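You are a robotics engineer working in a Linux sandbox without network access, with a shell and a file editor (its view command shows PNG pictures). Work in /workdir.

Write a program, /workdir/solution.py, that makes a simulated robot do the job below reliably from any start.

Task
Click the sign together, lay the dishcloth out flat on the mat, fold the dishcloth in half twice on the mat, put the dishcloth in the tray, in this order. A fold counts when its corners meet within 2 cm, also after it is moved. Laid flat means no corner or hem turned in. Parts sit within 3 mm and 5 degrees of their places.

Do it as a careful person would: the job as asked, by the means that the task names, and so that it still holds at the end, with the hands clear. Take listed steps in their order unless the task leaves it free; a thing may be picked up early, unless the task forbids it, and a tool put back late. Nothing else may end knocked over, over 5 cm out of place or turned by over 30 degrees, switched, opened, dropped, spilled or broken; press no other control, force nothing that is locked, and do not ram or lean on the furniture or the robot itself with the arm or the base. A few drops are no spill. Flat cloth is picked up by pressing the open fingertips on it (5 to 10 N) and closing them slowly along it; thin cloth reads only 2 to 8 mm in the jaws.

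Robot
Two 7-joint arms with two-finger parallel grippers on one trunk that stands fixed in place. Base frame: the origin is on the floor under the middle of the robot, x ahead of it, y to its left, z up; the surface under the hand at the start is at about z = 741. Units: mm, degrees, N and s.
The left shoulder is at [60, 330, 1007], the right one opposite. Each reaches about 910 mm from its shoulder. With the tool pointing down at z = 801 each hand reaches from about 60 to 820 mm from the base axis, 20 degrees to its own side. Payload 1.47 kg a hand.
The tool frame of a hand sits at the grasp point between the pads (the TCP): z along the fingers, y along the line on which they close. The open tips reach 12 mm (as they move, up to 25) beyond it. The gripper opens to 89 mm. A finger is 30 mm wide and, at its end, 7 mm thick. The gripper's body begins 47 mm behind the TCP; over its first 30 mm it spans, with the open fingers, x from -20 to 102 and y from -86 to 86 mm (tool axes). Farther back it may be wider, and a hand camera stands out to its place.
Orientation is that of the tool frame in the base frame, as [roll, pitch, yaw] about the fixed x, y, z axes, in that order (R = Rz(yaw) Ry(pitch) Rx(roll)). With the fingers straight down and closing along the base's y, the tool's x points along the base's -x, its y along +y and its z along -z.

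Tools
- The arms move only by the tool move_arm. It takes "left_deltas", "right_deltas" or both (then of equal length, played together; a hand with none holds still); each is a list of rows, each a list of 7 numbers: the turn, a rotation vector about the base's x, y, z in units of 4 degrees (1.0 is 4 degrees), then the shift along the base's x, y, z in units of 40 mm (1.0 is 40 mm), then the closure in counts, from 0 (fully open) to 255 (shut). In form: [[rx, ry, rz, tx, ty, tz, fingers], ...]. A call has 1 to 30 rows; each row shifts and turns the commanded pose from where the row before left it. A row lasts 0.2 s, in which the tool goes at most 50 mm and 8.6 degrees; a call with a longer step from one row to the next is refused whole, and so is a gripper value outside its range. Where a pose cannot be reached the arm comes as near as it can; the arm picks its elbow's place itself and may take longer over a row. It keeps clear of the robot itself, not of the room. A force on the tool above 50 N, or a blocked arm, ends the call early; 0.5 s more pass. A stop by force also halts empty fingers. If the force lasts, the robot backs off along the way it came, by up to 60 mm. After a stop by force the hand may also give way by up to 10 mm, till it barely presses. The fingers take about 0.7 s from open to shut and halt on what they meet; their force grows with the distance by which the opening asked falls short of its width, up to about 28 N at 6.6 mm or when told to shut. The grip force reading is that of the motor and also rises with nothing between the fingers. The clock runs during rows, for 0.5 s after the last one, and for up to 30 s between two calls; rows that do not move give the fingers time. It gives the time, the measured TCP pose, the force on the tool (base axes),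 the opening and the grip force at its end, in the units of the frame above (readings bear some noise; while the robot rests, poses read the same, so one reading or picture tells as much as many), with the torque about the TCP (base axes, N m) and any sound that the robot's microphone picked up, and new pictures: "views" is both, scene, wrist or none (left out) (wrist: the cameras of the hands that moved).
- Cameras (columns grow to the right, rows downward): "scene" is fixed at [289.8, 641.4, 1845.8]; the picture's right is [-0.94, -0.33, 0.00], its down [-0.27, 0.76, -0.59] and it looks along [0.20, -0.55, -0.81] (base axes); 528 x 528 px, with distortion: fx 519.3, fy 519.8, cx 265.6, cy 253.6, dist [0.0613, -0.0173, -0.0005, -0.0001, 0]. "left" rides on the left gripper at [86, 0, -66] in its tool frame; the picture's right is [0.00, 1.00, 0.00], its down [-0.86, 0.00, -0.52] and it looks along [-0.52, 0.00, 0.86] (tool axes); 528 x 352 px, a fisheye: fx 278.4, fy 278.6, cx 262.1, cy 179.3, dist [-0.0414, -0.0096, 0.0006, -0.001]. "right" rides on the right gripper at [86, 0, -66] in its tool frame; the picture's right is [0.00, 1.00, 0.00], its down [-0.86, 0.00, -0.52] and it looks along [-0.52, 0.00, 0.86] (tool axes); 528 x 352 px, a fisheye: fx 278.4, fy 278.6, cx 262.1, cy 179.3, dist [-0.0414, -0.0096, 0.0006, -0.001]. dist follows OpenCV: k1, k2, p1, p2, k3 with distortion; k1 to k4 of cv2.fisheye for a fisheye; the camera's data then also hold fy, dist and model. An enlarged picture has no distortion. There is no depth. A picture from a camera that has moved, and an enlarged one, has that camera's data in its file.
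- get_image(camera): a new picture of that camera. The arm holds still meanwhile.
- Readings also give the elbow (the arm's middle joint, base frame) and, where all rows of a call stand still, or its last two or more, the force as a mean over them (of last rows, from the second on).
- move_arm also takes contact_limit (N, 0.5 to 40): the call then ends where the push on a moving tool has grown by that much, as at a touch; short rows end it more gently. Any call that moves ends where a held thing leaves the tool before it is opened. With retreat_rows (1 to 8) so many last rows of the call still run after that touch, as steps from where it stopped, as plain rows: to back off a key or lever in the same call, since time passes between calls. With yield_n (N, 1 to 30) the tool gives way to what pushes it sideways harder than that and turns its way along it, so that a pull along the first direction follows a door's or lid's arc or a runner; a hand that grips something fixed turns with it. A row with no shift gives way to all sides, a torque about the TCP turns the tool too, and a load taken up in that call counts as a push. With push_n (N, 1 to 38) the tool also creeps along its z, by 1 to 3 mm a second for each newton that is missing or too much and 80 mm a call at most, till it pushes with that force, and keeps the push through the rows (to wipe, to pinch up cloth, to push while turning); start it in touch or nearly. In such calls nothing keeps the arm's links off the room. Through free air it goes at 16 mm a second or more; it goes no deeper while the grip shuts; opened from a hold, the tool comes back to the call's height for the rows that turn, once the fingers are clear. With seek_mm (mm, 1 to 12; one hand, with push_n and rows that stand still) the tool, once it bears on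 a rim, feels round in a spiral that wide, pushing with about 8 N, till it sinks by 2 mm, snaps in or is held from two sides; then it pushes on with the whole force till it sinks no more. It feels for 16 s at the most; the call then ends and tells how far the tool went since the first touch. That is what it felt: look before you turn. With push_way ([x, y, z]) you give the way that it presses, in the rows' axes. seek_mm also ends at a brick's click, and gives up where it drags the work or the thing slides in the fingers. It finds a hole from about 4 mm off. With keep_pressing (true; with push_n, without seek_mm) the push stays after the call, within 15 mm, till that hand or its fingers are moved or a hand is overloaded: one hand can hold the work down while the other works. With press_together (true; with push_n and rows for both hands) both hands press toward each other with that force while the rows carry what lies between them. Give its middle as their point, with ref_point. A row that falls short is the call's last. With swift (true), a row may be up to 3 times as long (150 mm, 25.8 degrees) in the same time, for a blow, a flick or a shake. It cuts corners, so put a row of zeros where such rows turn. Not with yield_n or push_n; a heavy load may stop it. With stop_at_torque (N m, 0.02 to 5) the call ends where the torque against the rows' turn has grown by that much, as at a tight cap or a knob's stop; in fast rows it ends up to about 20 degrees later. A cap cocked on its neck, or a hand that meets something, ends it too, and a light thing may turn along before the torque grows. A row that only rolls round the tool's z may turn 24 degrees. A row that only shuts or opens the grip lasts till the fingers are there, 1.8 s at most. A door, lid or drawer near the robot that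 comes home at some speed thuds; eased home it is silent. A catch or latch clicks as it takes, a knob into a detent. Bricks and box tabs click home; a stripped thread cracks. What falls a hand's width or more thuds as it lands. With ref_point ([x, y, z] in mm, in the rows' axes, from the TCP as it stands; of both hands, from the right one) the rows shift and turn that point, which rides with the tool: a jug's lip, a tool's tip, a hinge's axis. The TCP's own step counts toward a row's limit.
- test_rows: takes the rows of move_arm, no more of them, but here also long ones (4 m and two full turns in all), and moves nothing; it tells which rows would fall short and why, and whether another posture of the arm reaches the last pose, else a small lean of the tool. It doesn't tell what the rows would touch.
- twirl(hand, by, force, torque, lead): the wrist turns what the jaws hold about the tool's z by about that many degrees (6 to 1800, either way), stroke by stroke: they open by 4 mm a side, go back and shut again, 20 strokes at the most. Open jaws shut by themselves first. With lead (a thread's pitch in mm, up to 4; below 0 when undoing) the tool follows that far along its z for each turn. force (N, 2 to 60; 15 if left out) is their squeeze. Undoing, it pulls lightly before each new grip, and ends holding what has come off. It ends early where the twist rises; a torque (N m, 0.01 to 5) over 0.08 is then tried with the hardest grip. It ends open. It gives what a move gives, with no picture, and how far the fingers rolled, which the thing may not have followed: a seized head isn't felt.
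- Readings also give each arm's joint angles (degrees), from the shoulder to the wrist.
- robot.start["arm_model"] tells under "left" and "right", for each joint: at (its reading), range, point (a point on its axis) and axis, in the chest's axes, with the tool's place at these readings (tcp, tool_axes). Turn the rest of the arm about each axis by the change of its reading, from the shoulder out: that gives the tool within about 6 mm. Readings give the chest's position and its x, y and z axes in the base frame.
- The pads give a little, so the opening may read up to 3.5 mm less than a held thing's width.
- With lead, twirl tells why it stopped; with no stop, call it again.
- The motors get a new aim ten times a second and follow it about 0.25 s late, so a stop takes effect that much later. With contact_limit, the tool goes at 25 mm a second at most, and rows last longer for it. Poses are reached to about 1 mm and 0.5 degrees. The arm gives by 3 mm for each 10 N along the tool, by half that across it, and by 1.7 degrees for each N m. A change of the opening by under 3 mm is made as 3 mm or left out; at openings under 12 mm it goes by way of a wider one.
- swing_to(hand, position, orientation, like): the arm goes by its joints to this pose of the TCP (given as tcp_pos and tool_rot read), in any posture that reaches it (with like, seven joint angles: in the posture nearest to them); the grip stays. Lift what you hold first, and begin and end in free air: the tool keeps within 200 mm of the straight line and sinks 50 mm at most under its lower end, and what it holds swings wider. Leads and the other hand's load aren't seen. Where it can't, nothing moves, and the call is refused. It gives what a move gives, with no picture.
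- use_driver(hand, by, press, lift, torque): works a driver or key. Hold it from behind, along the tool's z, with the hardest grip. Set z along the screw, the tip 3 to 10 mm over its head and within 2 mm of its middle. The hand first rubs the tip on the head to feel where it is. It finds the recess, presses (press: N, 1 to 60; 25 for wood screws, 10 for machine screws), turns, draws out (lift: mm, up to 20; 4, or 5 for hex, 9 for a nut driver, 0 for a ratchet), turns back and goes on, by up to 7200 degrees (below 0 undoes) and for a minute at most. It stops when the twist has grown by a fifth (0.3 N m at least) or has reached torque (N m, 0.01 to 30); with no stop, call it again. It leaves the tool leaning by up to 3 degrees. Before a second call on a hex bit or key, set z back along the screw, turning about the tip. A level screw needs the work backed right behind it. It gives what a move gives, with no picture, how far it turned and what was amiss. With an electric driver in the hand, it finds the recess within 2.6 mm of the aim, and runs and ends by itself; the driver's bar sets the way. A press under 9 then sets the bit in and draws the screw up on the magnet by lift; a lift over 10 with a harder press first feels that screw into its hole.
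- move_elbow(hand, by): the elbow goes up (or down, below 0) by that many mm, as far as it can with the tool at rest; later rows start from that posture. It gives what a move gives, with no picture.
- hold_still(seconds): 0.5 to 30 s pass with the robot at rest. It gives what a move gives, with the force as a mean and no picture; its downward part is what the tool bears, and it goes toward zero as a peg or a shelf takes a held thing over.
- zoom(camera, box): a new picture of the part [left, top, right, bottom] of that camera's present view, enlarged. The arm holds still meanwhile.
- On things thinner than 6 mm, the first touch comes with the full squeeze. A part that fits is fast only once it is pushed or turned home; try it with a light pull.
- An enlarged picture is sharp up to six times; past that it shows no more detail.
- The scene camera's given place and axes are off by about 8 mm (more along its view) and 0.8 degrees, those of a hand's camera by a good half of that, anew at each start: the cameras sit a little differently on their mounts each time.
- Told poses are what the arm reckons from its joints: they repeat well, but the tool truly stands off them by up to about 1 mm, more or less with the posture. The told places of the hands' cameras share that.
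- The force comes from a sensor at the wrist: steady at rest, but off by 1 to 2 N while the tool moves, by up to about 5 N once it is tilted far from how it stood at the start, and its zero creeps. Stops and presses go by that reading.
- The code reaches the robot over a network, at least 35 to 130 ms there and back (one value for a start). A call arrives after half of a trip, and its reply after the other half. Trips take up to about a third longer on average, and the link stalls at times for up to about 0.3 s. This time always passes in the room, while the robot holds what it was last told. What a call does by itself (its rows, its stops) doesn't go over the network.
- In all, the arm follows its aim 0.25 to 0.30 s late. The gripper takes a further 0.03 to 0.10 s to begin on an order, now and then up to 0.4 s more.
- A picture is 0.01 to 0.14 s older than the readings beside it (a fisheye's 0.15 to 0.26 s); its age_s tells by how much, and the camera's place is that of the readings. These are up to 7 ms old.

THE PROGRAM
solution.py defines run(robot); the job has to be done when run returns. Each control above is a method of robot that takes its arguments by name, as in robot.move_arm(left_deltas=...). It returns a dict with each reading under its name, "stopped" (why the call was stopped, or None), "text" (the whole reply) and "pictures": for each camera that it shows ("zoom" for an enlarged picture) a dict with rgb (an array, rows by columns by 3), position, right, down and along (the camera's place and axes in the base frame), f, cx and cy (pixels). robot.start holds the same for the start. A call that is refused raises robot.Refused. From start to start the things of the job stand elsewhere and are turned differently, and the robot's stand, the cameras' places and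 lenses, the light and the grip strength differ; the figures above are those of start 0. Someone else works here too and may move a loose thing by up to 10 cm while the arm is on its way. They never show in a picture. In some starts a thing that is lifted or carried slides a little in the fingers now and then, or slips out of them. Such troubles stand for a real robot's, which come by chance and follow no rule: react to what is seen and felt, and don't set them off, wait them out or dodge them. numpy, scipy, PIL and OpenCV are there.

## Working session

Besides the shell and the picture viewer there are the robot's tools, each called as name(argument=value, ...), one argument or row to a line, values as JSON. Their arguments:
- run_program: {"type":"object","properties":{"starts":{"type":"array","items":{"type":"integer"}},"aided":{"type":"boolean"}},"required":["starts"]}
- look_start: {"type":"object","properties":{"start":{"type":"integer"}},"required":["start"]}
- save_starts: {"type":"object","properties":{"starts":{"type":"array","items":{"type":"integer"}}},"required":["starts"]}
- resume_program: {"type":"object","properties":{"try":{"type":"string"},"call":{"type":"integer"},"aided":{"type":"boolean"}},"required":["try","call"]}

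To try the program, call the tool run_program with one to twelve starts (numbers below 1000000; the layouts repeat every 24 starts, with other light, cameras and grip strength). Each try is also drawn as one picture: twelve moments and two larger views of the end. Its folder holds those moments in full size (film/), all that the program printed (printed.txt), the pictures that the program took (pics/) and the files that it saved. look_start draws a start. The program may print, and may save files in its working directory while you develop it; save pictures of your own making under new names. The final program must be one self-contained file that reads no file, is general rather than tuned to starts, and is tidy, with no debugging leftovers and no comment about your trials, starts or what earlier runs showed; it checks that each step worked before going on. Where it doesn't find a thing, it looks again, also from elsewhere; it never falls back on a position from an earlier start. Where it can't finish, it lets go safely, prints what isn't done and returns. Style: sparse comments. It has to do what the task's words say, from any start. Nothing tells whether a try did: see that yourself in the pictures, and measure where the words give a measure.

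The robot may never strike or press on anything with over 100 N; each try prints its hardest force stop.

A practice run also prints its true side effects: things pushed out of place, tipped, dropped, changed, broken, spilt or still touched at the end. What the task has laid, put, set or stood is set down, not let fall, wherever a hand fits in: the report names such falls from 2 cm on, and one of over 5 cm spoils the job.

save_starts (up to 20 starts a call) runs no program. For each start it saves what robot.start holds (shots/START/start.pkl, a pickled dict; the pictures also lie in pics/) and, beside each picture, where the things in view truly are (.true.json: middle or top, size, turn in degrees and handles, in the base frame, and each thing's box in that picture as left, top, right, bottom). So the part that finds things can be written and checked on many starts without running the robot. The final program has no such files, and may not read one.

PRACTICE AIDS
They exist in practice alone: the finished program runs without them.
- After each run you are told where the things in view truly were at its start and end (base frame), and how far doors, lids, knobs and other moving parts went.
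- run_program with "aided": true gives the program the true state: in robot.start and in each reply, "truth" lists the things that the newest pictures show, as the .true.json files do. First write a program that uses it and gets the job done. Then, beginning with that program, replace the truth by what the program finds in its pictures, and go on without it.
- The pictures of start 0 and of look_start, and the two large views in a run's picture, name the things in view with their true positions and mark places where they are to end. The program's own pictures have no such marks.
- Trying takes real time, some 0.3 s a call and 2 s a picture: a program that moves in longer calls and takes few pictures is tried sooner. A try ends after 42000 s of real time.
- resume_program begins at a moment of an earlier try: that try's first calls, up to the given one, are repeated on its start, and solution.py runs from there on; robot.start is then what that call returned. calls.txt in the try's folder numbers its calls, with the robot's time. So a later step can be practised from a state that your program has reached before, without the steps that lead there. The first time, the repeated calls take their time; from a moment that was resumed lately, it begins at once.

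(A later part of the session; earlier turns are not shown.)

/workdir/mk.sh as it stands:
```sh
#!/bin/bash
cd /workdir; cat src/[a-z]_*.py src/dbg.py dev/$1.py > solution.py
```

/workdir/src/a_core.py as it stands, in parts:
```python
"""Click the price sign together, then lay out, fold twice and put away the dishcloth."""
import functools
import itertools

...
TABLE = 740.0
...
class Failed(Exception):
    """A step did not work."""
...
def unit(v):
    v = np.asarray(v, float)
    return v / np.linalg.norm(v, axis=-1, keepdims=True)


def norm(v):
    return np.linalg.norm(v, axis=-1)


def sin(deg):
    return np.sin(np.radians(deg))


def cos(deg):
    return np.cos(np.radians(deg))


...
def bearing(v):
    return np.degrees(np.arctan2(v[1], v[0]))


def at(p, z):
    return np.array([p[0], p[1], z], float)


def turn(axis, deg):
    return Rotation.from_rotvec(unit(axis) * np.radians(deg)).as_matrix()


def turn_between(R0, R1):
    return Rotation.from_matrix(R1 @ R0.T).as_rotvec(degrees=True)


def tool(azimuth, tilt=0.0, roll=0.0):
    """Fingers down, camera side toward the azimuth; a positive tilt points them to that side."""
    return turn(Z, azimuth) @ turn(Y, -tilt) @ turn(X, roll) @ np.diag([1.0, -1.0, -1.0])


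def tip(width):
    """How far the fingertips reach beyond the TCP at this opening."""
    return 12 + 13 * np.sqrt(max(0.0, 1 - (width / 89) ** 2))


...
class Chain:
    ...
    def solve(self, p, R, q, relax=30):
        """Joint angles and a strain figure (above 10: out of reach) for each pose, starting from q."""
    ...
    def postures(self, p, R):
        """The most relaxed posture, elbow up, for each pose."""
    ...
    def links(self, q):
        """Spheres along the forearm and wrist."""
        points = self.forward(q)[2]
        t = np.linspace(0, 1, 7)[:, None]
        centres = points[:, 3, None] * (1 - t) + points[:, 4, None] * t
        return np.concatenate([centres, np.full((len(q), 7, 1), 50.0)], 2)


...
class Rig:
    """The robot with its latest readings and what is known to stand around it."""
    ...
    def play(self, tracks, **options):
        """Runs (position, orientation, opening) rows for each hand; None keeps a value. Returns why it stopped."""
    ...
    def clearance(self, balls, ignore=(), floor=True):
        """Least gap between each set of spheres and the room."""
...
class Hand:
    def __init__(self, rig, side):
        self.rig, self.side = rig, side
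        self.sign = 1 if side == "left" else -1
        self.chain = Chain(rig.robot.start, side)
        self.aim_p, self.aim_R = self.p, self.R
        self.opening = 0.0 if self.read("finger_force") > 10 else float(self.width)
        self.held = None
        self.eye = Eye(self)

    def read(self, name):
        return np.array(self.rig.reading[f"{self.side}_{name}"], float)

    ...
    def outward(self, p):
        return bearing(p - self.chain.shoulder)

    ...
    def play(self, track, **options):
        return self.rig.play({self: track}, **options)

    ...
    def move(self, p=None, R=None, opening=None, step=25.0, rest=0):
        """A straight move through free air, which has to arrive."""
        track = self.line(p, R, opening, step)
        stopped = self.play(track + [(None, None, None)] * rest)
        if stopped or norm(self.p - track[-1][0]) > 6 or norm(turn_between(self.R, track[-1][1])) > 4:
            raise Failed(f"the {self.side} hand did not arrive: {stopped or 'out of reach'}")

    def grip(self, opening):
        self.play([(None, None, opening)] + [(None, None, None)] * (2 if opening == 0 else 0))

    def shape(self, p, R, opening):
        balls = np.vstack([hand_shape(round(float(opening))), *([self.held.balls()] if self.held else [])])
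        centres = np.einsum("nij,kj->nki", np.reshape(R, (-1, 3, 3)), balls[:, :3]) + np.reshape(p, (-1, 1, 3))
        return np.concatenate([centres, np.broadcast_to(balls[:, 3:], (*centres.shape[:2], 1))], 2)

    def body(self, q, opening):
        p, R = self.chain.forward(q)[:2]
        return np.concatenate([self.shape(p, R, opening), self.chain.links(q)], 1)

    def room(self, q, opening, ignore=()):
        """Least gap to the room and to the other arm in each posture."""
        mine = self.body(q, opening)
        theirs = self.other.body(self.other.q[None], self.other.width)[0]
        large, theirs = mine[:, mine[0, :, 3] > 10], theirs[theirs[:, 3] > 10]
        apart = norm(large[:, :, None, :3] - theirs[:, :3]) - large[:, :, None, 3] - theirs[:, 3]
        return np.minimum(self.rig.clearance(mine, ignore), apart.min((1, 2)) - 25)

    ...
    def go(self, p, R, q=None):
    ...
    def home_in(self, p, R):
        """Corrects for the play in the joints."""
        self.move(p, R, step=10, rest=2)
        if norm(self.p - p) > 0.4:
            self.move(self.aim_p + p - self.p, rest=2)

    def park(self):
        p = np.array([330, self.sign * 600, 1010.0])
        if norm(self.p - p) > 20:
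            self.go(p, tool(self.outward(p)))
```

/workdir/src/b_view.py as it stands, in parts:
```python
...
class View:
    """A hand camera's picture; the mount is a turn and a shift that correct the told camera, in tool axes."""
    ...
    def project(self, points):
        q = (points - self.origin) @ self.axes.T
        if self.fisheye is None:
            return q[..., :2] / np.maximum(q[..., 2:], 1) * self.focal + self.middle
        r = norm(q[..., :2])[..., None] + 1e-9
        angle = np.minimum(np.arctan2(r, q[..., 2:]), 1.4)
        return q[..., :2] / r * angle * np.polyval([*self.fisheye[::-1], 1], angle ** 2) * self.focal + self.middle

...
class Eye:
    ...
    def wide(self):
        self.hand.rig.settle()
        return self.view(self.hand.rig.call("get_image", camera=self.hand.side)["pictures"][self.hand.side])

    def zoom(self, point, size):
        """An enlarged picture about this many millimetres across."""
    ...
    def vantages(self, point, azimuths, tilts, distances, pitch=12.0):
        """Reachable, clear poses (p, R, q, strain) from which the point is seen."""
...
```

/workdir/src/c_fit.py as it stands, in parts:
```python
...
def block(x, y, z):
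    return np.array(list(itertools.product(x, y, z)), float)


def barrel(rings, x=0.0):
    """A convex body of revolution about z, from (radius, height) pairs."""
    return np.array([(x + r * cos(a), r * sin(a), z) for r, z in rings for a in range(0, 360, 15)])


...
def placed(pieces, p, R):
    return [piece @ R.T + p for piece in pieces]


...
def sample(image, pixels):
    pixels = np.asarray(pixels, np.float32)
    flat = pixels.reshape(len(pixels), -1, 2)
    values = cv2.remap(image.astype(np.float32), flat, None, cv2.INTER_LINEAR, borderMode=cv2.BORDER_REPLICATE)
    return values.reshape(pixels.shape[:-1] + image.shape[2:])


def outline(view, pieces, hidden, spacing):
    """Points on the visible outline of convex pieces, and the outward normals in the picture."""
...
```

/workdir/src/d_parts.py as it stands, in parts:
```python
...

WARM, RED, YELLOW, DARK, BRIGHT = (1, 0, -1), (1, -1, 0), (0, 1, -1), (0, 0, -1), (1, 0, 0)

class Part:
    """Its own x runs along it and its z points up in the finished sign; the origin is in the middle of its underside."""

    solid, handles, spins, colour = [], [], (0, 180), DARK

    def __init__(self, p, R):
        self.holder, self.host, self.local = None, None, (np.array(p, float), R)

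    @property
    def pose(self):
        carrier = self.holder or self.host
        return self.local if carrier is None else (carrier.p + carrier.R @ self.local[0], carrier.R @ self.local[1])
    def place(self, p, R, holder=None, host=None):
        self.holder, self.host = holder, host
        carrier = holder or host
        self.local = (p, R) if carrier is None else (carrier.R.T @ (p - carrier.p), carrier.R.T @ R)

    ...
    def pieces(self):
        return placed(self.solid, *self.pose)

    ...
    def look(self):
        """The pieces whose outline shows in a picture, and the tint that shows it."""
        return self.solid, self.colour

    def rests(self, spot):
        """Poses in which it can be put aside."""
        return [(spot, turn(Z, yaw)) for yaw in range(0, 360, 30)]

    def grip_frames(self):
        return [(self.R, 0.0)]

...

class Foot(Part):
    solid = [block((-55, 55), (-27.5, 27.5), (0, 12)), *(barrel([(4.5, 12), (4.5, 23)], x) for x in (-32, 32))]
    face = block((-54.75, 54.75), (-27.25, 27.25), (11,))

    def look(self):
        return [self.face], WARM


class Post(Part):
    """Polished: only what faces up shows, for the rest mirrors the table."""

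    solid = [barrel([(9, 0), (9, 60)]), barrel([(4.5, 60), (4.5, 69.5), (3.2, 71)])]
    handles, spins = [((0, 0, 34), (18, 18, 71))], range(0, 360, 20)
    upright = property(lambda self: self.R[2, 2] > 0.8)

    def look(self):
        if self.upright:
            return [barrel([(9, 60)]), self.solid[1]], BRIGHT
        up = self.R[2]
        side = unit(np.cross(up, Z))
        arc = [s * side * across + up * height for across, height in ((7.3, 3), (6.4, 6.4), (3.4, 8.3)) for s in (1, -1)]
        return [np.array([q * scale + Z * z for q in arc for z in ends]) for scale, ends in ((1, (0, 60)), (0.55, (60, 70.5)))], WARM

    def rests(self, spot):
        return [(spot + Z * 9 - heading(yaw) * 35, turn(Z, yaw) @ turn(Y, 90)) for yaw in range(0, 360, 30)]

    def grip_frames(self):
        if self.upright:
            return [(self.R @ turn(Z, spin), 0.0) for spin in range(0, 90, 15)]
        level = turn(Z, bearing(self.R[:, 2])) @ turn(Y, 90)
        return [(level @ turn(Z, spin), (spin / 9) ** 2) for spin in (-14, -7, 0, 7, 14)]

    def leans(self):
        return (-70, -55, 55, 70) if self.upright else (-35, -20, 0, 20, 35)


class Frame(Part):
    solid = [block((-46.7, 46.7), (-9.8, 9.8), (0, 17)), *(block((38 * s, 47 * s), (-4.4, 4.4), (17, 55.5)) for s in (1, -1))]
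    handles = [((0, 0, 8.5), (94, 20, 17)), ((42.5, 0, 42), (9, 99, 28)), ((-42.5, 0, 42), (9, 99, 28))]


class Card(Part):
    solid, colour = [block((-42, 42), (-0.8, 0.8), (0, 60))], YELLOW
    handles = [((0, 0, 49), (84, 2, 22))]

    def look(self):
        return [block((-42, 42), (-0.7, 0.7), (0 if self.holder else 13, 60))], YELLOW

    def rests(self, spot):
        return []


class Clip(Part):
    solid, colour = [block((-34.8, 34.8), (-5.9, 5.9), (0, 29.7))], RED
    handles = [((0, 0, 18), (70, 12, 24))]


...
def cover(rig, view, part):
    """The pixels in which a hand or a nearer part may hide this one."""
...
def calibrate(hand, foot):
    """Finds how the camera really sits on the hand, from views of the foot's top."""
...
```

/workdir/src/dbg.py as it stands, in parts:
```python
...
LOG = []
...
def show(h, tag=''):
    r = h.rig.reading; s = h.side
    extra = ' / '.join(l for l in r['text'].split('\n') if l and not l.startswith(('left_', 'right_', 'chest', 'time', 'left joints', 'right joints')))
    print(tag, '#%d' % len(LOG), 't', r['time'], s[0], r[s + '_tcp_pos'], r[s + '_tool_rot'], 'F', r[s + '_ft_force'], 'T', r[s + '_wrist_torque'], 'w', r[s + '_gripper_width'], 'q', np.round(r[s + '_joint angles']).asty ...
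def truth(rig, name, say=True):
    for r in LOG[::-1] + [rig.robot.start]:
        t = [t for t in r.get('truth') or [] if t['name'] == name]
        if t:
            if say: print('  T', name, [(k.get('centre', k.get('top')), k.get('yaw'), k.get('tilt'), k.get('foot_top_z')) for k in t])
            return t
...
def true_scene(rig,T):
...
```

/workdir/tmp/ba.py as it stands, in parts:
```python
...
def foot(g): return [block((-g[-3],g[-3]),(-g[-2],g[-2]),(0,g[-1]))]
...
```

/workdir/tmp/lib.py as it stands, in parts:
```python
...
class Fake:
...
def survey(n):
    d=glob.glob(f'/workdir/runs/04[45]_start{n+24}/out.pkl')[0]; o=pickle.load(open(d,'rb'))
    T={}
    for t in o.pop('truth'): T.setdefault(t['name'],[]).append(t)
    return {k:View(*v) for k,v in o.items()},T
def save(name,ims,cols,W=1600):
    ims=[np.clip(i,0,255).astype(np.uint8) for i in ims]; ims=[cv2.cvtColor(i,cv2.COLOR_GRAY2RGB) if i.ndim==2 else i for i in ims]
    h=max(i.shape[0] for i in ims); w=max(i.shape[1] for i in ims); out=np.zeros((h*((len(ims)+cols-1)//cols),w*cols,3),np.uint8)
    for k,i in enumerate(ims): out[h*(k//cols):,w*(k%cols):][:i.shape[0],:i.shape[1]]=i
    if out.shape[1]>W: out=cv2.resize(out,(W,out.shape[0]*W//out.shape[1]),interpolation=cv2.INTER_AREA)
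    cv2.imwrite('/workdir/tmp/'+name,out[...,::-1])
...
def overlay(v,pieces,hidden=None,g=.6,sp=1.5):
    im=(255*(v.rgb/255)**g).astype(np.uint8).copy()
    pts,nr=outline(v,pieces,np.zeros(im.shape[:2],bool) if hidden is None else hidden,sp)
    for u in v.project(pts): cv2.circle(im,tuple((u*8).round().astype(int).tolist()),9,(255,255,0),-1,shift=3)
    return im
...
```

```bash
cd /workdir; python3 - <<'E'
s=open('src/d_parts.py').read()
a=s.index('    def grip_frames(self):\n        return [(self.R, 0.0)]'); b=s.index('class Foot(Part)')
s=s[:a]+'''    def stances(self):
        """The orientations that it may take on as the fingers close, each with its drawback."""
        return [(self.R, 0.0)]

    def leans(self):
        return range(-60, 61, 10)

    def grips(self):
        p, R = self.pose
        floor = min(piece[:, 2].min() for piece in self.pieces())
        grips = []
        for (middle, size, firm), (stance, drawback), axis in itertools.product(self.handles, self.stances(), range(3)):
            width = size[axis]
            if abs(stance[2, axis]) > 0.3 or width > 80:
                continue
            for y, lean in itertools.product((stance[:, axis], -stance[:, axis]), self.leans()):
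                z = turn(y, lean) @ unit(y * y[2] - Z)
                axes = np.stack([np.cross(y, z), y, z], 1)
                tips = p + stance @ middle + 10 * z
                lowest = tips[2] - 15 * abs(axes[2, 0]) - (width / 2 + 12) * abs(y[2])
                tcp = tips + Z * max(0, floor + 1.3 - lowest) - tip(width) * z
                awkward = drawback + (width > 40) + 2 * (not firm) + (lean / 45) ** 2 * (self.name != "post")
                grips.append(Grip((R.T @ (tcp - p), R.T @ axes), (stance.T @ (tcp - p), stance.T @ axes),
                                  width, firm and width < 40, awkward))
        return grips


'''+s[b:]
s=s.replace('''WARM, RED,''','''Grip = collections.namedtuple("Grip", "take hold width firm drawback")
WARM, RED,''')
s=s.replace('def grip_frames','def stances')
s=s.replace("handles, spins = [((0, 0, 34), (18, 18, 71))], range(0, 360, 20)","""handles = [((0, 0, 35), (18, 18, 71), True), ((0, 0, 14), (18, 18, 99), False), ((0, 0, 52), (18, 18, 99), False)]
    spins = range(0, 360, 20)""")
s=s.replace("[((0, 0, 8.5), (94, 20, 17)), ((42.5, 0, 42), (9, 99, 28)), ((-42.5, 0, 42), (9, 99, 28))]","[((0, 0, 8.5), (94, 20, 17), True), *(((x, 0, 42), (9, 99, 28), False) for x in (42.5, -42.5))]")
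s=s.replace("[((0, 0, 49), (84, 2, 22))]","[((0, 0, 49), (84, 2, 22), True)]").replace("[((0, 0, 18), (70, 12, 24))]","[((0, 0, 18), (70, 12, 24), True)]")
s=s.replace('''    def rests(self, spot):
        return []
''','''    def rests(self, spot):
        return []

    def stances(self):
        return [(turn(Z, bearing(self.R[:, 0])) @ turn(X, lean), (lean / 4) ** 2) for lean in (-6, -3, 0, 3, 6)]
''')
open('src/d_parts.py','w').write(s)
s=open('src/a_core.py').read()
s=s.replace('import functools\n','import collections\nimport functools\n')
open('src/a_core.py','w').write(s)
E
cat > src/f_plan.py <<'E'


# ---------------------------------------------------------------- choosing grips

HOVER = 50.0


def compose(pose, local):
    return pose[0] + pose[1] @ local[0], pose[1] @ local[1]


def opening_for(width):
    return float(np.clip(width + 15, 28, 89))


def effort(hand, grips, poses, part=None):
    """How hard each grip is in each pose, infinite if impossible: as the part is taken, or as the given part is held."""
    cost, free = np.full((len(grips), len(poses)), np.inf), []
    for (i, grip), (j, pose) in itertools.product(enumerate(grips), enumerate(poses)):
        p, R = compose(pose, grip.hold if part else grip.take)
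        if norm(p - 240 * R[:, 2] - hand.chain.shoulder) > 760 or R[2, 2] > -0.1:
            continue
        balls = hand.shape(p + np.outer((0, 0.4, 1), Z * HOVER), np.tile(R, (3, 1, 1)), opening_for(grip.width))
        above = balls[0, :, 2] - balls[0, :, 3] - TABLE
        gap = hand.rig.clearance(balls, [part], floor=False).min()
        if gap > 2 and above.min() > -1 and above[balls[0, :, 3] > 8].min() > 5:
            free.append((i, j, p, R, max(0, 6 - gap) / 2))
    if free:
        i, j, p, R, tight = map(np.array, zip(*free))
        q, strain = hand.chain.postures(p, R)
        strain = np.maximum(strain, hand.chain.solve(p + Z * HOVER, R, q, relax=0)[1])
        clear = hand.rig.clearance(hand.chain.links(q), [part]) > 10
        cost[i, j] = np.where((strain < 25) & clear, strain + tight, np.inf)
    return cost


def best_few(hand, grips, cost, count):
    order = np.argsort(cost)[:min(count, np.isfinite(cost).sum())]
    return hand, [grips[i] for i in order], np.array(cost)[order]


def cheapest(ways, poses, part):
    """For each pose, the (cost, hand, grip) that brings the part there best."""
    best = [(np.inf, None, None)] * len(poses)
    for hand, grips, cost in ways:
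        total = effort(hand, grips, poses, part) + cost[:, None]
        for j in range(len(poses) if grips else 0):
            if total[:, j].min() < best[j][0]:
                best[j] = total[:, j].min(), hand, grips[total[:, j].argmin()]
    return best


def plan(rig, part, seat, spot):
    """Hand, grip, pose and whether that is the seat; if not, it is a pose on the spot from which the seat is in reach."""
    seats = [(seat[0], seat[1] @ turn(Z, spin)) for spin in part.spins]
    grips = part.grips()
    costs = [(hand, effort(hand, grips, [part.pose])[:, 0] + [grip.drawback for grip in grips]) for hand in rig.hands]
    firm = [best_few(hand, grips, np.where([grip.firm for grip in grips], cost, np.inf), 20) for hand, cost in costs]
    plans = [(*way, pose, True) for way, pose in zip(cheapest(firm, seats, part), seats)]
    rests = part.rests(spot)
    if min(way[0] for way in plans) > 9 and rests:
        finals = [grip for grip in type(part)(*rests[0]).grips() if grip.firm and grip.drawback < 2]
        onward = [best_few(hand, finals, effort(hand, finals, seats, part).min(1) + [grip.drawback for grip in finals], 4)
                  for hand in rig.hands]
        first = cheapest([best_few(hand, grips, cost, 8) for hand, cost in costs], rests, part)
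        for (cost, hand, grip), then, pose in zip(first, cheapest(onward, rests, part), rests):
            plans.append((0.6 * (cost + then[0]) + 5, hand, grip, pose, False))
    best = min(plans, key=lambda way: way[0])
    if best[0] > 60:
        raise Failed(f"no hand can take the {part.name}")
    return best[1:]
E
cat > tmp/tplan.py <<'E'
exec(open('/workdir/tmp/lib.py').read())
import sys
for n,pull in eval(sys.argv[1]):
    V,T=survey(n); rig=Rig(Fake(n)); M=true_scene(rig,T); foot=rig.parts[0]; o=[]; t0=time.time()
    foot.place(foot.p-[pull,0,0],foot.R)
    for k,part in enumerate(rig.parts[1:6]):
        seat=(foot.p+foot.R@[(32,0,12),(-32,0,12),(0,0,72),(0,0,89),(0,0,139)][k],foot.R); s=part.name+':'
        try:
            for _ in range(3):
                hand,grip,pose,final=plan(rig,part,seat,M+[0,-40,0]); p,R=compose(part.pose,grip.take); p2,R2=compose(pose,grip.hold)
                s+=' %s w%d d%.0f %.0f/%.0f t%.0f'%(hand.side[0],grip.width,grip.drawback,hand.chain.postures(p,R)[1][0],hand.chain.postures(p2,R2)[1][0],np.degrees(np.arccos(min(1,-R2[2,2])))); part.place(*pose)
                if final: break
                s+=' >'
        except Failed as e: s+=' FAIL'; part.place(*seat)
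        o.append(s)
    print(n,foot.p[:2],' | '.join(o),'%.0fs'%(time.time()-t0),flush=True)
E
python3 tmp/tplan.py "[(10,0),(23,0),(23,25),(14,0),(14,25),(18,0),(21,0)]"
```

```text
10 [715.  50.] post: r w18 d0 0/0 t0 > r w18 d0 0/0 t70 | post: r w71 d1 0/1 t20 > l w18 d0 0/0 t70 | frame: r w20 d0 0/1 t30 | card: l w2 d0 1/0 t20 | clip: l w12 d0 0/0 t30 6s
23 [715.  50.] post: r w18 d0 1/0 t70 | post: l w18 d3 2/0 t20 > l w18 d0 0/0 t70 | frame: r w20 d0 0/1 t30 | card: l w2 d0 0/0 t20 | clip: l w12 d0 0/0 t20 4s
23 [690.  50.] post: r w18 d0 1/0 t70 | post: l w18 d1 1/0 t20 > l w18 d0 0/0 t70 | frame: r w20 d0 0/0 t20 | card: l w2 d0 0/0 t10 | clip: l w12 d0 0/0 t20 4s
14 [765.  50.] post: l w18 d0 0/0 t0 > r w18 d0 0/0 t70 | post: r w18 d0 0/0 t20 > l w18 d0 0/0 t70 | frame: r w20 d0 0/0 t0 > l w20 d2 0/2 t60 | card: l w2 d1 1/4 t40 | clip: l w12 d1 2/2 t50 6s
14 [740.  50.] post: l w18 d0 0/0 t0 > r w18 d0 0/0 t70 | post: r w18 d0 0/0 t20 > l w18 d0 0/0 t70 | frame: r w20 d0 0/0 t0 > l w20 d0 0/1 t30 | card: l w2 d1 1/1 t40 | clip: l w12 d1 1/1 t40 6s
18 [715. 150.] post: l w18 d0 0/0 t0 > l w18 d0 0/0 t70 | post: r w18 d0 0/0 t0 > l w18 d0 0/0 t70 | frame: l w20 d0 0/0 t10 | card: l w2 d0 1/0 t10 | clip: l w12 d0 0/0 t10 7s
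21 [665.  50.] post: r w18 d0 0/0 t70 | post: r w18 d0 0/0 t0 > l w18 d0 0/0 t70 | frame: r w9 d2 0/0 t10 > l w20 d0 0/0 t0 | card: l w2 d0 0/0 t0 | clip: l w12 d0 6/0 t30 6s
```

```bash
cd /workdir; cat > src/g_sign.py <<'E'


# ---------------------------------------------------------------- handling the parts

def inspect(rig, part):
    """Measures a loose part from close by."""
    for hand in sorted(rig.hands, key=lambda hand: norm(part.p - hand.chain.shoulder)):
        hand.other.park()
        spots = hand.eye.vantages(part.centre, hand.outward(part.p) + np.array([-35, 0, 35]), (20, 35, 50), (240,))
        for spot in sorted(spots, key=lambda spot: spot[3] + 8 * (1 + spot[1][2, 2]))[:2]:
            hand.go(*spot[:3])
            if settle_on(rig, part, [hand.eye.zoom(part.centre, 150)], 8):
                return
    raise Failed(f"the {part.name} is not where it was seen")


def settle_on(rig, part, views, reach):
    """Fits a part that rests on the table."""
    lean = 3 if part.name == "card" else 0
    return measure(rig, part, views, (reach, reach, 0.3), (lean, 0, reach), [r for r in (12, 8, 5, 3, 2, 1, 0.6) if r <= 1.5 * reach],
                   turn(Z, bearing(part.R[:, 0]))) > 0.6


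def pick(hand, part, grip):
    p, R = compose(part.pose, grip.take)
    hand.other.park()
    hand.grip(opening_for(grip.width))
    hand.go(p + Z * HOVER, R)
    if not settle_on(hand.rig, part, [hand.eye.zoom(part.centre, 130)], 4):
        raise Failed(f"the {part.name} has been moved")
    p, R = compose(part.pose, grip.take)
    hand.move(p + Z * 35, R, rest=1)
    hand.play(hand.line(p, step=5), contact_limit=5)
    if hand.p[2] < p[2] + 3:
        hand.grip(0)
    if not -4.5 < hand.width - grip.width < 2.5 or hand.width < 0.3:
        hand.grip(opening_for(grip.width))
        hand.move(hand.aim_p + Z * HOVER)
        raise Failed(f"the {part.name} was not gripped")
    R = hand.R @ grip.hold[1].T
    part.place(hand.p - R @ grip.hold[0], R, holder=hand)
    hand.held, hand.squeezed = part, float(hand.width)
    hand.move(hand.aim_p + Z * 18, step=4)
    hand.move(hand.aim_p + Z * (HOVER - 18), step=12)


def still_held(hand):
    if hand.width < hand.squeezed - min(2, hand.squeezed / 2):
        part, hand.held = hand.held, None
        hand.rig.parts.remove(part)
        raise Failed(f"the {part.name} slipped out of the fingers")


def tool_for(hand, pose):
    """The pose of the tool that brings the held part to this pose."""
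    p, R = hand.held.local
    return pose[0] - pose[1] @ R.T @ p, pose[1] @ R.T


def let_go(hand, pose, host=None):
    hand.grip(opening_for(hand.squeezed))
    hand.held.place(*pose, host=host)
    hand.held = None
    hand.move(hand.aim_p + Z * HOVER, step=12)


def set_down(hand, pose):
    p, R = tool_for(hand, pose)
    hand.go(p + Z * HOVER, R)
    still_held(hand)
    hand.move(p + Z * 14)
    hand.play(hand.line(p - Z * 3, step=3), contact_limit=2.5)
    let_go(hand, pose)


def watch(hand, point):
    """Brings the other hand's camera to look at the point along this hand's closing line."""
    watcher = hand.other
    watcher.grip(89)
    spots = watcher.eye.vantages(point, watcher.outward(point) + np.arange(-60, 61, 20), (50, 65, 78), (270, 340), 8)
    arm = hand.body(hand.q[None], hand.width)[0]
    arm = arm[arm[:, 3] > 10]

    def drawback(spot):
        camera = spot[0] + spot[1] @ watcher.eye.place
        line = np.linspace(camera, point, 12)[:-1, None]
        gap = (norm(line - arm[:, :3]) - arm[:, 3]).min()
        return (spot[3] + 12 * (1 - abs(unit(point - camera) @ hand.R[:, 1])) + max(0, 30 - gap) / 4
                + max(0, 45 - watcher.room(spot[2][None], 89)[0]) / 4)

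    if not spots:
        raise Failed("the other hand finds no place to watch from")
    watcher.go(*min(spots, key=drawback)[:3])


def sight_in(hand, foot, host):
    """Measures the held part and the sign with both cameras."""
    rig, part = hand.rig, hand.held
    views = [eye.zoom(part.centre, 140) for eye in (hand.eye, hand.other.eye)]
    if measure(rig, part, views, (4, 0.5, 4), (0.3, 4, 0.3), axes=hand.R) < 0.5:
        raise Failed(f"the {part.name} cannot be made out in the hand")
    views = [eye.zoom(foot.centre, 170) for eye in (hand.eye, hand.other.eye)]
    if not settle_on(rig, foot, views, 6):
        raise Failed("the foot has been moved")
    if host is not foot:
        views = [eye.zoom(host.centre, 140) for eye in (hand.eye, hand.other.eye)]
        if measure(rig, host, views, (0.7, 0.7, 0.7), (0.7, 0.3, 0.5), (3, 2, 1, 0.6), host.R) < 0.5:
            raise Failed(f"the {host.name} is not in its place")


def click_in(hand, foot, host, seat):
    """Fits the held part into its seat, which is given in the host's frame."""
    part = hand.held
    p, R = tool_for(hand, compose(host.pose, seat))
    hand.go(p + Z * HOVER, R)
    still_held(hand)
    watch(hand, (part.centre + compose(host.pose, seat)[0]) / 2)
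    sight_in(hand, foot, host)
    pose = compose(host.pose, seat)
    p, R = tool_for(hand, pose)
    for across in (0, 0.8, -0.8, 1.6, -1.6):
        aim = p + host.R[:, 1] * across
        hand.home_in(aim + Z * (part.travel + 5), R)
        hand.play(hand.line(hand.aim_p - Z * (part.travel + 6), step=2), contact_limit=3)
        print(part.name, across, 'left', hand.p - p, hand.force)
        if hand.p[2] - p[2] < part.travel - 3.5:
            break
    else:
        raise Failed(f"the {part.name} does not go in")
    for force in (8, 14, 20, 27, 34):
        hand.play([(None, None, None)] * 6, push_n=force, push_way=[0, 0, -1])
        show(hand, force); print('   ', hand.p - p)
        if "snap" in hand.rig.reading["text"]:
            break
    hand.move(hand.p + Z * np.clip(hand.force[2] * 0.2, 0, 6), step=2)
    let_go(hand, pose, host)
E
python3 - <<'E'
s=open('/workdir/src/d_parts.py').read()
s=s.replace("solid, handles, spins, colour = [], [], (0, 180), DARK","solid, handles, spins, colour, travel = [], [], (0, 180), DARK, 11")
s=s.replace("solid, colour = [block((-42, 42), (-0.8, 0.8), (0, 60))], YELLOW","solid, travel = [block((-42, 42), (-0.8, 0.8), (0, 60))], 39")
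s=s.replace("solid, colour = [block((-34.8, 34.8), (-5.9, 5.9), (0, 29.7))], RED","solid, colour, travel = [block((-34.8, 34.8), (-5.9, 5.9), (0, 29.7))], RED, 10")
open('/workdir/src/d_parts.py','w').write(s)
s=open('/workdir/src/a_core.py').read()
s=s.replace("        self.held = None\n","        self.held, self.squeezed = None, 0.0\n")
s=s.replace('''    def grip(self, opening):
        self.play(''','''    def grip(self, opening):
        if opening != self.opening:
            self.play(''')
open('/workdir/src/a_core.py','w').write(s)
E
cat >> src/dbg.py <<'E'
_measure=measure; SHOTS=[]
def measure(rig,part,views,*a,**k):
    p0,R0=part.centre,part.R; s=_measure(rig,part,views,*a,**k)
    print('  meas #%d'%len(LOG),part.name,'sup %.2f'%s,part.centre.round(1),'d',(part.centre-p0).round(1),turn_between(R0,part.R).round(1))
    for v in views:
        im=(255*(v.rgb/255)**.7).astype(np.uint8); pts,_=outline(v,placed(part.look()[0],*part.pose),cover(rig,v,part),2)
        for u in v.project(pts): cv2.circle(im,tuple((u*8).round().astype(int).tolist()),11,(0,255,0),-1,shift=3)
        cv2.putText(im,'%d %s %.2f'%(len(LOG),part.name,s),(5,30),0,1,(255,0,255),2); cv2.imwrite('m%03d.jpg'%len(SHOTS),im[...,::-1]); SHOTS.append(0)
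    return s
def all_truth():
    T={}
    for r in LOG:
        for t in r.get('truth') or []: T.setdefault(t['name'],{})[tuple(np.round(np.array(t.get('centre',t.get('top')))/30)) if 'post' in t['name'] else 0]=t
    return {k:list(v.values()) for k,v in T.items()}
E
cat > dev/e39.py <<'E'
def run(robot):
    rig=Rig(robot); L,Rr=rig.hands; LOG.append(robot.start)
    Rr.park()
    for h in (L,Rr):
        R=tool(0,31); h.go(h.eye.pose(at((640,h.sign*170),TABLE),R,390),R); h.eye.wide(); h.park()
    M=true_scene(rig,all_truth()); foot=rig.parts[0]; LOG.pop(0)
    for h in (L,Rr): h.other.park(); calibrate(h,foot); print(h.eye.mount.round(2).tolist(),foot.p)
    post1,post2,frame,card,clip=rig.parts[1:6]
    for part,host,seat in ((post1,foot,(32,0,12)),(post2,foot,(-32,0,12)),(frame,foot,(0,0,72)),(card,frame,(0,0,17)),(clip,card,(0,0,50))):
        while not part.host:
            inspect(rig,part)
            hand,grip,pose,final=plan(rig,part,compose(host.pose,(np.array(seat,float),np.eye(3))),M+[0,-40,0])
            print('PLAN #%d'%len(LOG),part.name,hand.side,final)
            pick(hand,part,grip); print('width',hand.width)
            if final: click_in(hand,foot,host,(np.array(seat,float),host.R.T@pose[1]))
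            else: set_down(hand,pose)
            hand.other.eye.wide(); truth(rig,{'post':'sign post','frame':'card frame','card':'offer card','clip':'header clip'}[part.name])
    for h in (L,Rr): h.park()
E
./mk.sh e39
cat > ms.sh <<'E'
#!/bin/bash
# ms.sh rundir cols from to
cd /workdir; python3 - "$@" <<'P'
import sys,glob,cv2,numpy as np
exec(open('/workdir/tmp/lib.py').read())
a=sys.argv[1:]; fs=sorted(glob.glob(f'runs/{a[0]}/m[0-9]*.jpg'))[int(a[2]) if len(a)>2 else 0:int(a[3]) if len(a)>3 else None]
save('a.png',[cv2.imread(f)[...,::-1] for f in fs],int(a[1]),int(a[4]) if len(a)>4 else 1800); print(len(fs))
P
E
chmod +x ms.sh
```

```text
(no output)
```

run_program(
  starts=[79],
  aided=true,
)

```text
start 79: the program crashed; ended at 145 s after 99 calls; force stops 0; side effects: none; picture: runs/050_start79/film.png
truly, at the start (base frame, mm): card frame middle [712.0, -244.0, 768.0], turned 175.0 degrees; offer card middle [581.0, 219.0, 778.0], turned -60.0 degrees; header clip middle [592.0, 334.0, 755.0], turned -137.0 degrees; sign post middle [651.0, -147.0, 749.0], turned -98.0 degrees; sign post middle [597.0, -94.0, 749.0], turned 95.0 degrees; dishcloth middle [361.0, 337.0, 739.0], its own corners [[212.0, 542.0, 741.0], [173.0, 276.0, 679.0], [502.0, 141.0, 742.0], [592.0, 407.0, 741.0]], 100% lying open; mat top [390.0, -50.0, 741.0], turned -90.0 degrees; show tray top [499.0, -434.0, 744.0], turned -95.0 degrees; card block middle [579.0, 218.0, 750.0], turned -60.0 degrees; sign foot middle [615.0, 50.0, 752.0], turned -90.0 degrees; leaflet middle [812.0, 90.0, 873.0], turned -90.0 degrees
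truly, at the end (base frame, mm): card frame middle [712.0, -244.0, 768.0], turned 175.0 degrees; offer card middle [581.0, 219.0, 778.0], turned -60.0 degrees; header clip middle [592.0, 334.0, 755.0], turned -137.0 degrees; sign post middle [615.0, 18.0, 790.0], turned -149.0 degrees; sign post middle [597.0, -94.0, 749.0], turned 95.0 degrees; dishcloth middle [361.0, 337.0, 739.0], its own corners [[212.0, 542.0, 741.0], [173.0, 276.0, 679.0], [502.0, 141.0, 742.0], [592.0, 407.0, 741.0]], 100% lying open; mat top [390.0, -50.0, 741.0], turned -90.0 degrees; show tray top [499.0, -434.0, 744.0], turned -95.0 degrees; sign foot middle [615.0, 50.0, 752.0], turned -90.0 degrees; card block middle [579.0, 218.0, 750.0], turned -60.0 degrees; leaflet middle [812.0, 90.0, 873.0], turned -90.0 degrees
[2.37, 0.79, 4.52, -0.01, 0.05, -0.13] [615.31  49.69 740.  ]
[-3.56, 3.44, 5.73, 0.32, -0.14, -0.11] [614.89  50.05 740.  ]
  meas #69 post sup 0.76 [ 650.5 -147.2  749. ] d [-0.5 -0.2  0. ] [ 0.  -0.   0.8]
PLAN #69 post right True
  meas #73 post sup 0.81 [ 650.4 -147.7  749.1] d [-0.  -0.5  0.1] [-0.   0.  -0.4]
width 18.0
  meas #87 post sup 0.97 [614.5  17.9 835.4] d [-0.1 -0.  -2.3] [-0.1  0.2  0. ]
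  meas #89 foot sup 0.81 [615.4  50.7 752.4] d [0.5 0.6 0.9] [-0.  -0.   0.6]
post 0 left [-0.08  0.57  1.09] [-0.2  0.   1.4]
8 #93 t 136.3 r [598.1, 8.9, 795.8] [-179.6, -70.8, 30.1] F [-0.8, -1.1, 7.7] T [0.02, -0.04, 0.03] w 18.0 q [33, 54, 1, 121, 3, -65, -1] 
    [0.22 0.67 0.69]
14 #94 t 138.2 r [598.7, 9.2, 795.2] [-179.6, -71.3, 30.1] F [-1.8, -1.6, 12.9] T [0.05, -0.1, 0.03] w 18.0 q [33, 54, 1, 120, 3, -66, -1] 
    [0.82 0.97 0.09]
20 #95 t 140.0 r [599.8, 9.2, 792.6] [179.9, -71.8, 30.5] F [-4.3, -3.4, 19.8] T [-0.03, -0.15, 0.01] w 18.0 q [33, 55, 1, 119, 3, -66, -1] heard: snap
    [ 1.92  0.97 -2.51]
Traceback (most recent call last):
  File "solution.py", line 1050, in run
    if final: click_in(hand,foot,host,(np.array(seat,float),host.R.T@pose[1]))
              ~~~~~~~~^^^^^^^^^^^^^^^^^^^^^^^^^^^^^^^^^^^^^^^^^^^^^^^^^^^^^^^^
  File "solution.py", line 974, in click_in
    let_go(hand, pose, host)
    ~~~~~~^^^^^^^^^^^^^^^^^^
  File "solution.py", line 902, in let_go
    hand.move(hand.aim_p + Z * HOVER, step=12)
    ~~~~~~~~~^^^^^^^^^^^^^^^^^^^^^^^^^^^^^^^^^
  File "solution.py", line 286, in move
    raise Failed(f"the {self.side} hand did not arrive: {stopped or 'out of reach'}")
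<run_path>.Failed: the right hand did not arrive: out of reach
```

```bash
cd /workdir; tail -8 runs/050_start79/calls.txt; ls runs/050_start79; ./ms.sh 050_start79 3 0 6 1400
```

```text
91 131.5 s move_arm
92 134.5 s move_arm
93 136.3 s move_arm
94 138.2 s move_arm
95 140.0 s move_arm
96 141.1 s move_arm
97 142.9 s move_arm
98 144.6 s move_arm
calls.txt
film
film.png
m000.jpg
m001.jpg
m002.jpg
m003.jpg
m004.jpg
m005.jpg
pics
printed.txt
solution.py
6
```

View /workdir/tmp/a.png

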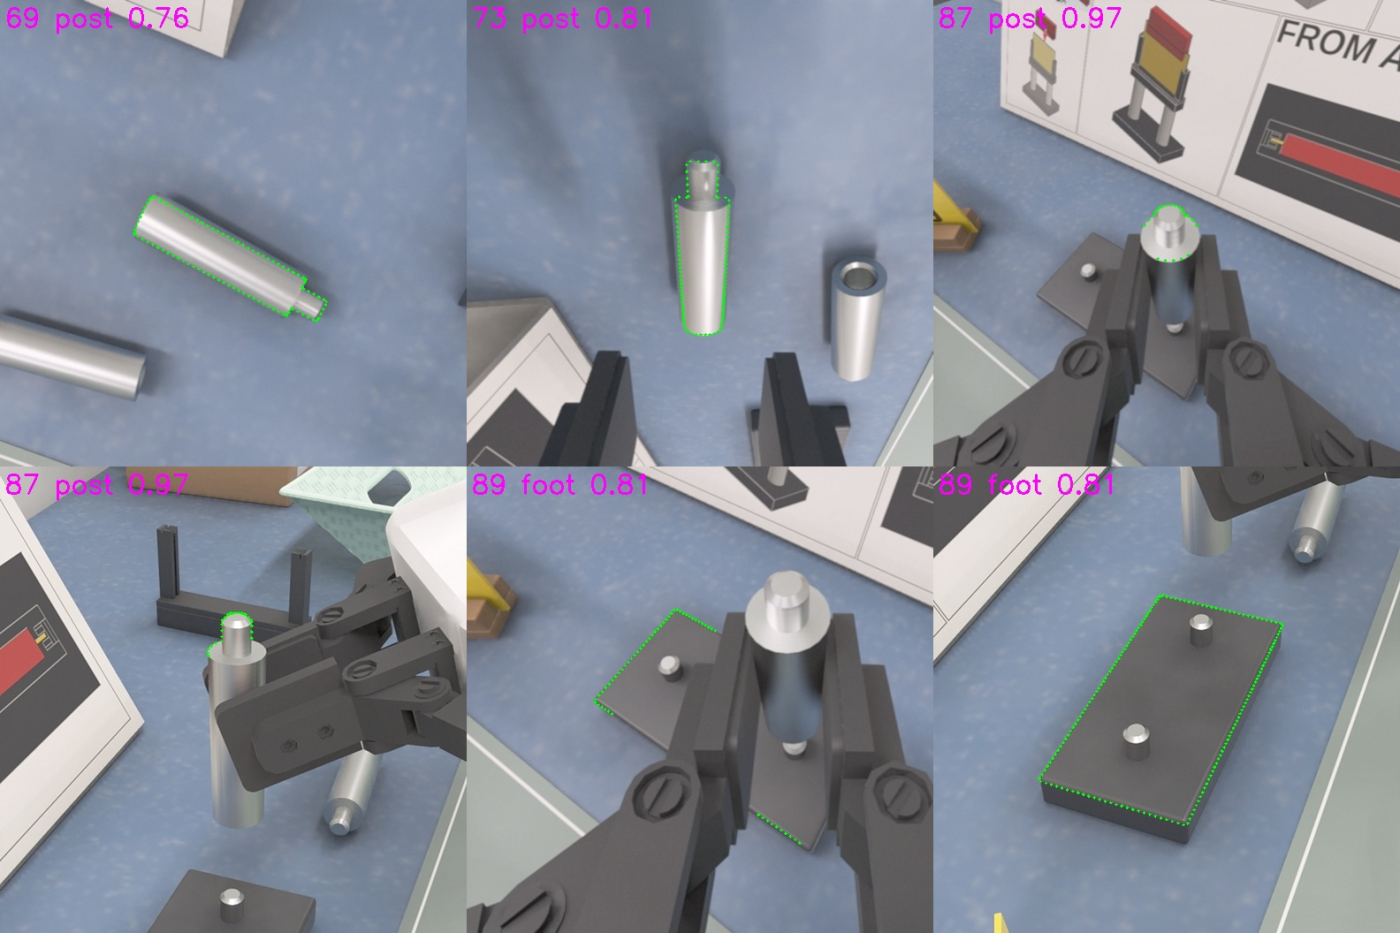

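```bash
cd /workdir; cat > dev/e40.py <<'E'
def run(robot):
    rig=Rig(robot); L,h=rig.hands; L.eye.mount=np.array([2.37, 0.79, 4.52, -0.01, 0.05, -0.13]); h.aim_R=tool(30.1,70)
    show(h); L.eye.zoom(np.array([615,18,765.]),60); truth(rig,'sign post')
    h.move(h.p+Z*4,step=2); show(h); L.eye.zoom(np.array([615,18,765.]),60); truth(rig,'sign post')
    h.grip(33); show(h); L.eye.zoom(np.array([615,18,765.]),60); truth(rig,'sign post')
    h.play(h.line(h.aim_p+Z*50,step=12)); show(h); print(h.aim_p); L.eye.zoom(np.array([615,18,765.]),60); truth(rig,'sign post'); show(h)
E
./mk.sh e40
```

```text
(no output)
```

resume_program(
  try="050_start79",
  call=95,
  aided=true,
)

```text
start 79: the program ran to its end; ended at 150 s after 13 calls; force stops 0; side effects: none; picture: runs/051_start79/film.png
truly, at the start (base frame, mm): card frame middle [712.0, -244.0, 768.0], turned 175.0 degrees; offer card middle [581.0, 219.0, 778.0], turned -60.0 degrees; header clip middle [592.0, 334.0, 755.0], turned -137.0 degrees; sign post middle [651.0, -147.0, 749.0], turned -98.0 degrees; sign post middle [597.0, -94.0, 749.0], turned 95.0 degrees; dishcloth middle [361.0, 337.0, 739.0], its own corners [[212.0, 542.0, 741.0], [173.0, 276.0, 679.0], [502.0, 141.0, 742.0], [592.0, 407.0, 741.0]], 100% lying open; mat top [390.0, -50.0, 741.0], turned -90.0 degrees; show tray top [499.0, -434.0, 744.0], turned -95.0 degrees; card block middle [579.0, 218.0, 750.0], turned -60.0 degrees; sign foot middle [615.0, 50.0, 752.0], turned -90.0 degrees; leaflet middle [812.0, 90.0, 873.0], turned -90.0 degrees
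truly, at the end (base frame, mm): card frame middle [712.0, -244.0, 768.0], turned 175.0 degrees; offer card middle [581.0, 219.0, 778.0], turned -60.0 degrees; header clip middle [592.0, 334.0, 755.0], turned -137.0 degrees; sign post middle [615.0, 18.0, 790.0], turned -149.0 degrees; sign post middle [597.0, -94.0, 749.0], turned 95.0 degrees; dishcloth middle [361.0, 337.0, 739.0], its own corners [[212.0, 542.0, 741.0], [173.0, 276.0, 679.0], [502.0, 141.0, 742.0], [592.0, 407.0, 741.0]], 100% lying open; mat top [390.0, -50.0, 741.0], turned -90.0 degrees; show tray top [499.0, -434.0, 744.0], turned -95.0 degrees; sign foot middle [615.0, 50.0, 752.0], turned -90.0 degrees; card block middle [579.0, 218.0, 750.0], turned -60.0 degrees; leaflet middle [812.0, 90.0, 873.0], turned -90.0 degrees
 #2 t 139.2 r [599.4, 9.3, 792.6] [179.5, -71.9, 31.0] F [-4.1, -3.7, 19.3] T [0.06, -0.15, 0.05] w 18.0 q [33, 55, 0, 119, 3, -67, -1] heard: snap
  T sign post [([615.0, 18.0, 790.0], -149.0, 0, [754.0, 825.0]), ([597.0, -94.0, 749.0], 95.0, 90, [740.0, 758.0])]
 #5 t 142.0 r [599.5, 9.4, 792.4] [179.5, -71.9, 30.9] F [-1.9, -1.2, 13.7] T [0.12, -0.19, 0.04] w 18.0 q [33, 55, 0, 119, 3, -67, -1] 
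  T sign post [([615.0, 18.0, 790.0], -149.0, 0, [754.0, 825.0]), ([597.0, -94.0, 749.0], 95.0, 90, [740.0, 758.0])]
 #8 t 144.9 r [599.5, 9.4, 792.3] [179.5, -71.9, 31.0] F [-0.2, -0.2, 0.5] T [-0.02, 0.05, 0.04] w 32.7 q [33, 55, 0, 119, 3, -67, -1] 
  T sign post [([615.0, 18.0, 790.0], -149.0, 0, [754.0, 825.0]), ([597.0, -94.0, 749.0], 95.0, 90, [740.0, 758.0])]
 #11 t 148.1 r [597.4, 9.0, 832.7] [179.5, -70.3, 31.0] F [-0.3, 0.0, 0.4] T [-0.01, 0.03, 0.01] w 32.7 q [33, 46, 0, 125, 3, -62, -1] 
[599.5   9.3 846.4]
  T sign post [([615.0, 18.0, 790.0], -149.0, 0, [754.0, 825.0]), ([597.0, -94.0, 749.0], 95.0, 90, [740.0, 758.0])]
 #13 t 149.4 r [597.6, 9.0, 832.5] [179.4, -70.3, 31.0] F [-0.3, -0.1, 0.4] T [0.0, 0.02, 0.01] w 32.7 q [33, 46, 0, 125, 3, -62, -1]
```

```bash
cd /workdir; python3 - <<'E'
exec(open('/workdir/tmp/lib.py').read())
import json
fs=sorted(glob.glob('runs/051_start79/pics/*zoom*.png')); ims=[]
for f in fs[-2:]:
    j=json.load(open(f[:-3]+'json')); pic={k:np.array(v) for k,v in j.items()}; pic['rgb']=cv2.imread(f)[...,::-1]
    st=pickle.load(open('runs/049_start79/out.pkl','rb'))
    v=View(pic,np.zeros(3),np.eye(3),89); Rt=v.axes.T@np.array([[0,1,0],[-cos(31.1),0,-sin(31.1)],[-sin(31.1),0,cos(31.1)]]); v=View(pic,np.zeros(3),Rt,89,np.array([2.37, 0.79, 4.52, -0.01, 0.05, -0.13]))
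    ims.append(overlay(v,[barrel([(9,0),(9,60)])+[615,18,754 if ims else 752]],sp=3,g=.5)); 
    for u in v.project(block((-27.5,27.5),(-55,55),(0,12))+[615,50,740]): cv2.circle(ims[-1],tuple(u.round().astype(int).tolist()),3,(255,0,0),-1)
save('a.png',ims,2,1100)
E
```

```text
(no output)
```

View /workdir/tmp/a.png

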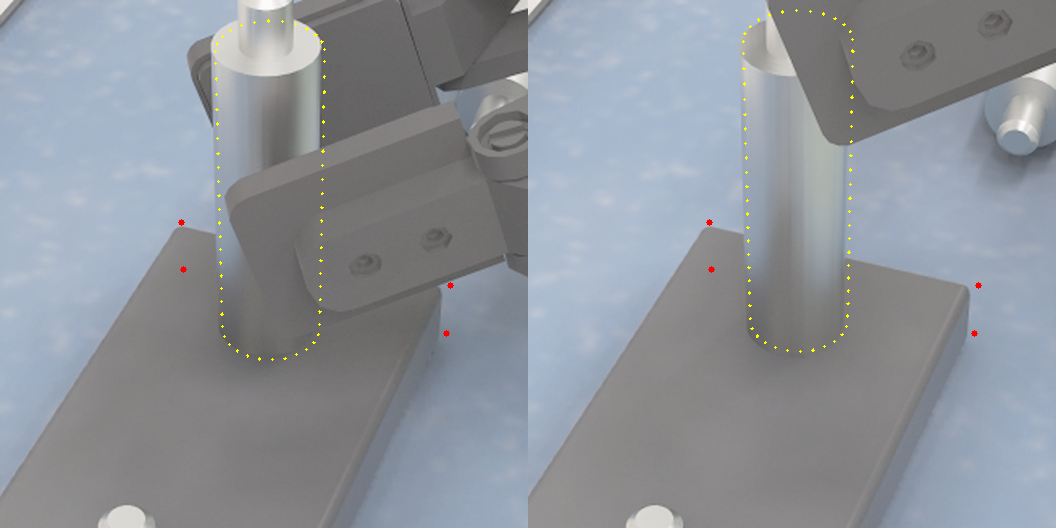

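```bash
cd /workdir; cat >> tmp/lib.py <<'E'
import json
def picview(f,mount,width=89):
    j=json.load(open(f[:-3]+'json')); pic={k:(np.array(v) if not isinstance(v,str) else v) for k,v in j.items()}; pic['rgb']=cv2.imread(f)[...,::-1]
    A=np.array([j[k] for k in ('right','down','along')]); R=A.T@np.array([[0,1,0],[-cos(31.1),0,-sin(31.1)],[-sin(31.1),0,cos(31.1)]])
    return View(pic,pic['position']-R@[86,0,-66],R,width,np.array(mount))
E
python3 - <<'E'
exec(open('/workdir/tmp/lib.py').read())
m=[2.37, 0.79, 4.52, -0.01, 0.05, -0.13]; ims=[]
for f,C in (('runs/050_start79/pics/087_zoom.png',(614.5,17.9)),(sorted(glob.glob('runs/051_start79/pics/*zoom*.png'))[-2],(615,18)),('runs/050_start79/pics/089_zoom.png',(615,82))):
    v=picview(f,m); d=unit(at(C,0)-at(v.origin,0)); s=np.cross(Z,d); z0={0:790,1:745,2:740}[len(ims)]
    zz,ss=np.meshgrid(np.arange(z0+90,z0,-.15),np.arange(-15,15,.15),indexing='ij')
    for r in (9,) if len(ims)<2 else (4.5,):
        P=at(C,0)+ss[...,None]*s+zz[...,None]*Z-d*np.sqrt(np.maximum(r*r-ss**2,0))[...,None]
        im=255*(sample(v.rgb,v.project(P))/255)**.6; im=np.ascontiguousarray(im.astype(np.uint8))
        for z in range(z0,z0+90,2):
            y=int((z0+90-z)/.15); cv2.line(im,(0,y),(25 if z%10 else 60,y),(255,0,0))
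            if z%10==0: cv2.putText(im,str(z),(0,y-2),0,.45,(255,255,0))
    ims.append(im)
save('a.png',[cv2.resize(i,None,fx=1.5,fy=1.5) for i in ims],3)
E
```

```text
Traceback (most recent call last):
  File "<stdin>", line 4, in <module>
  File "<string>", line 26, in picview
FileNotFoundError: [Errno 2] No such file or directory: 'runs/050_start79/pics/087_zoom.json'
```

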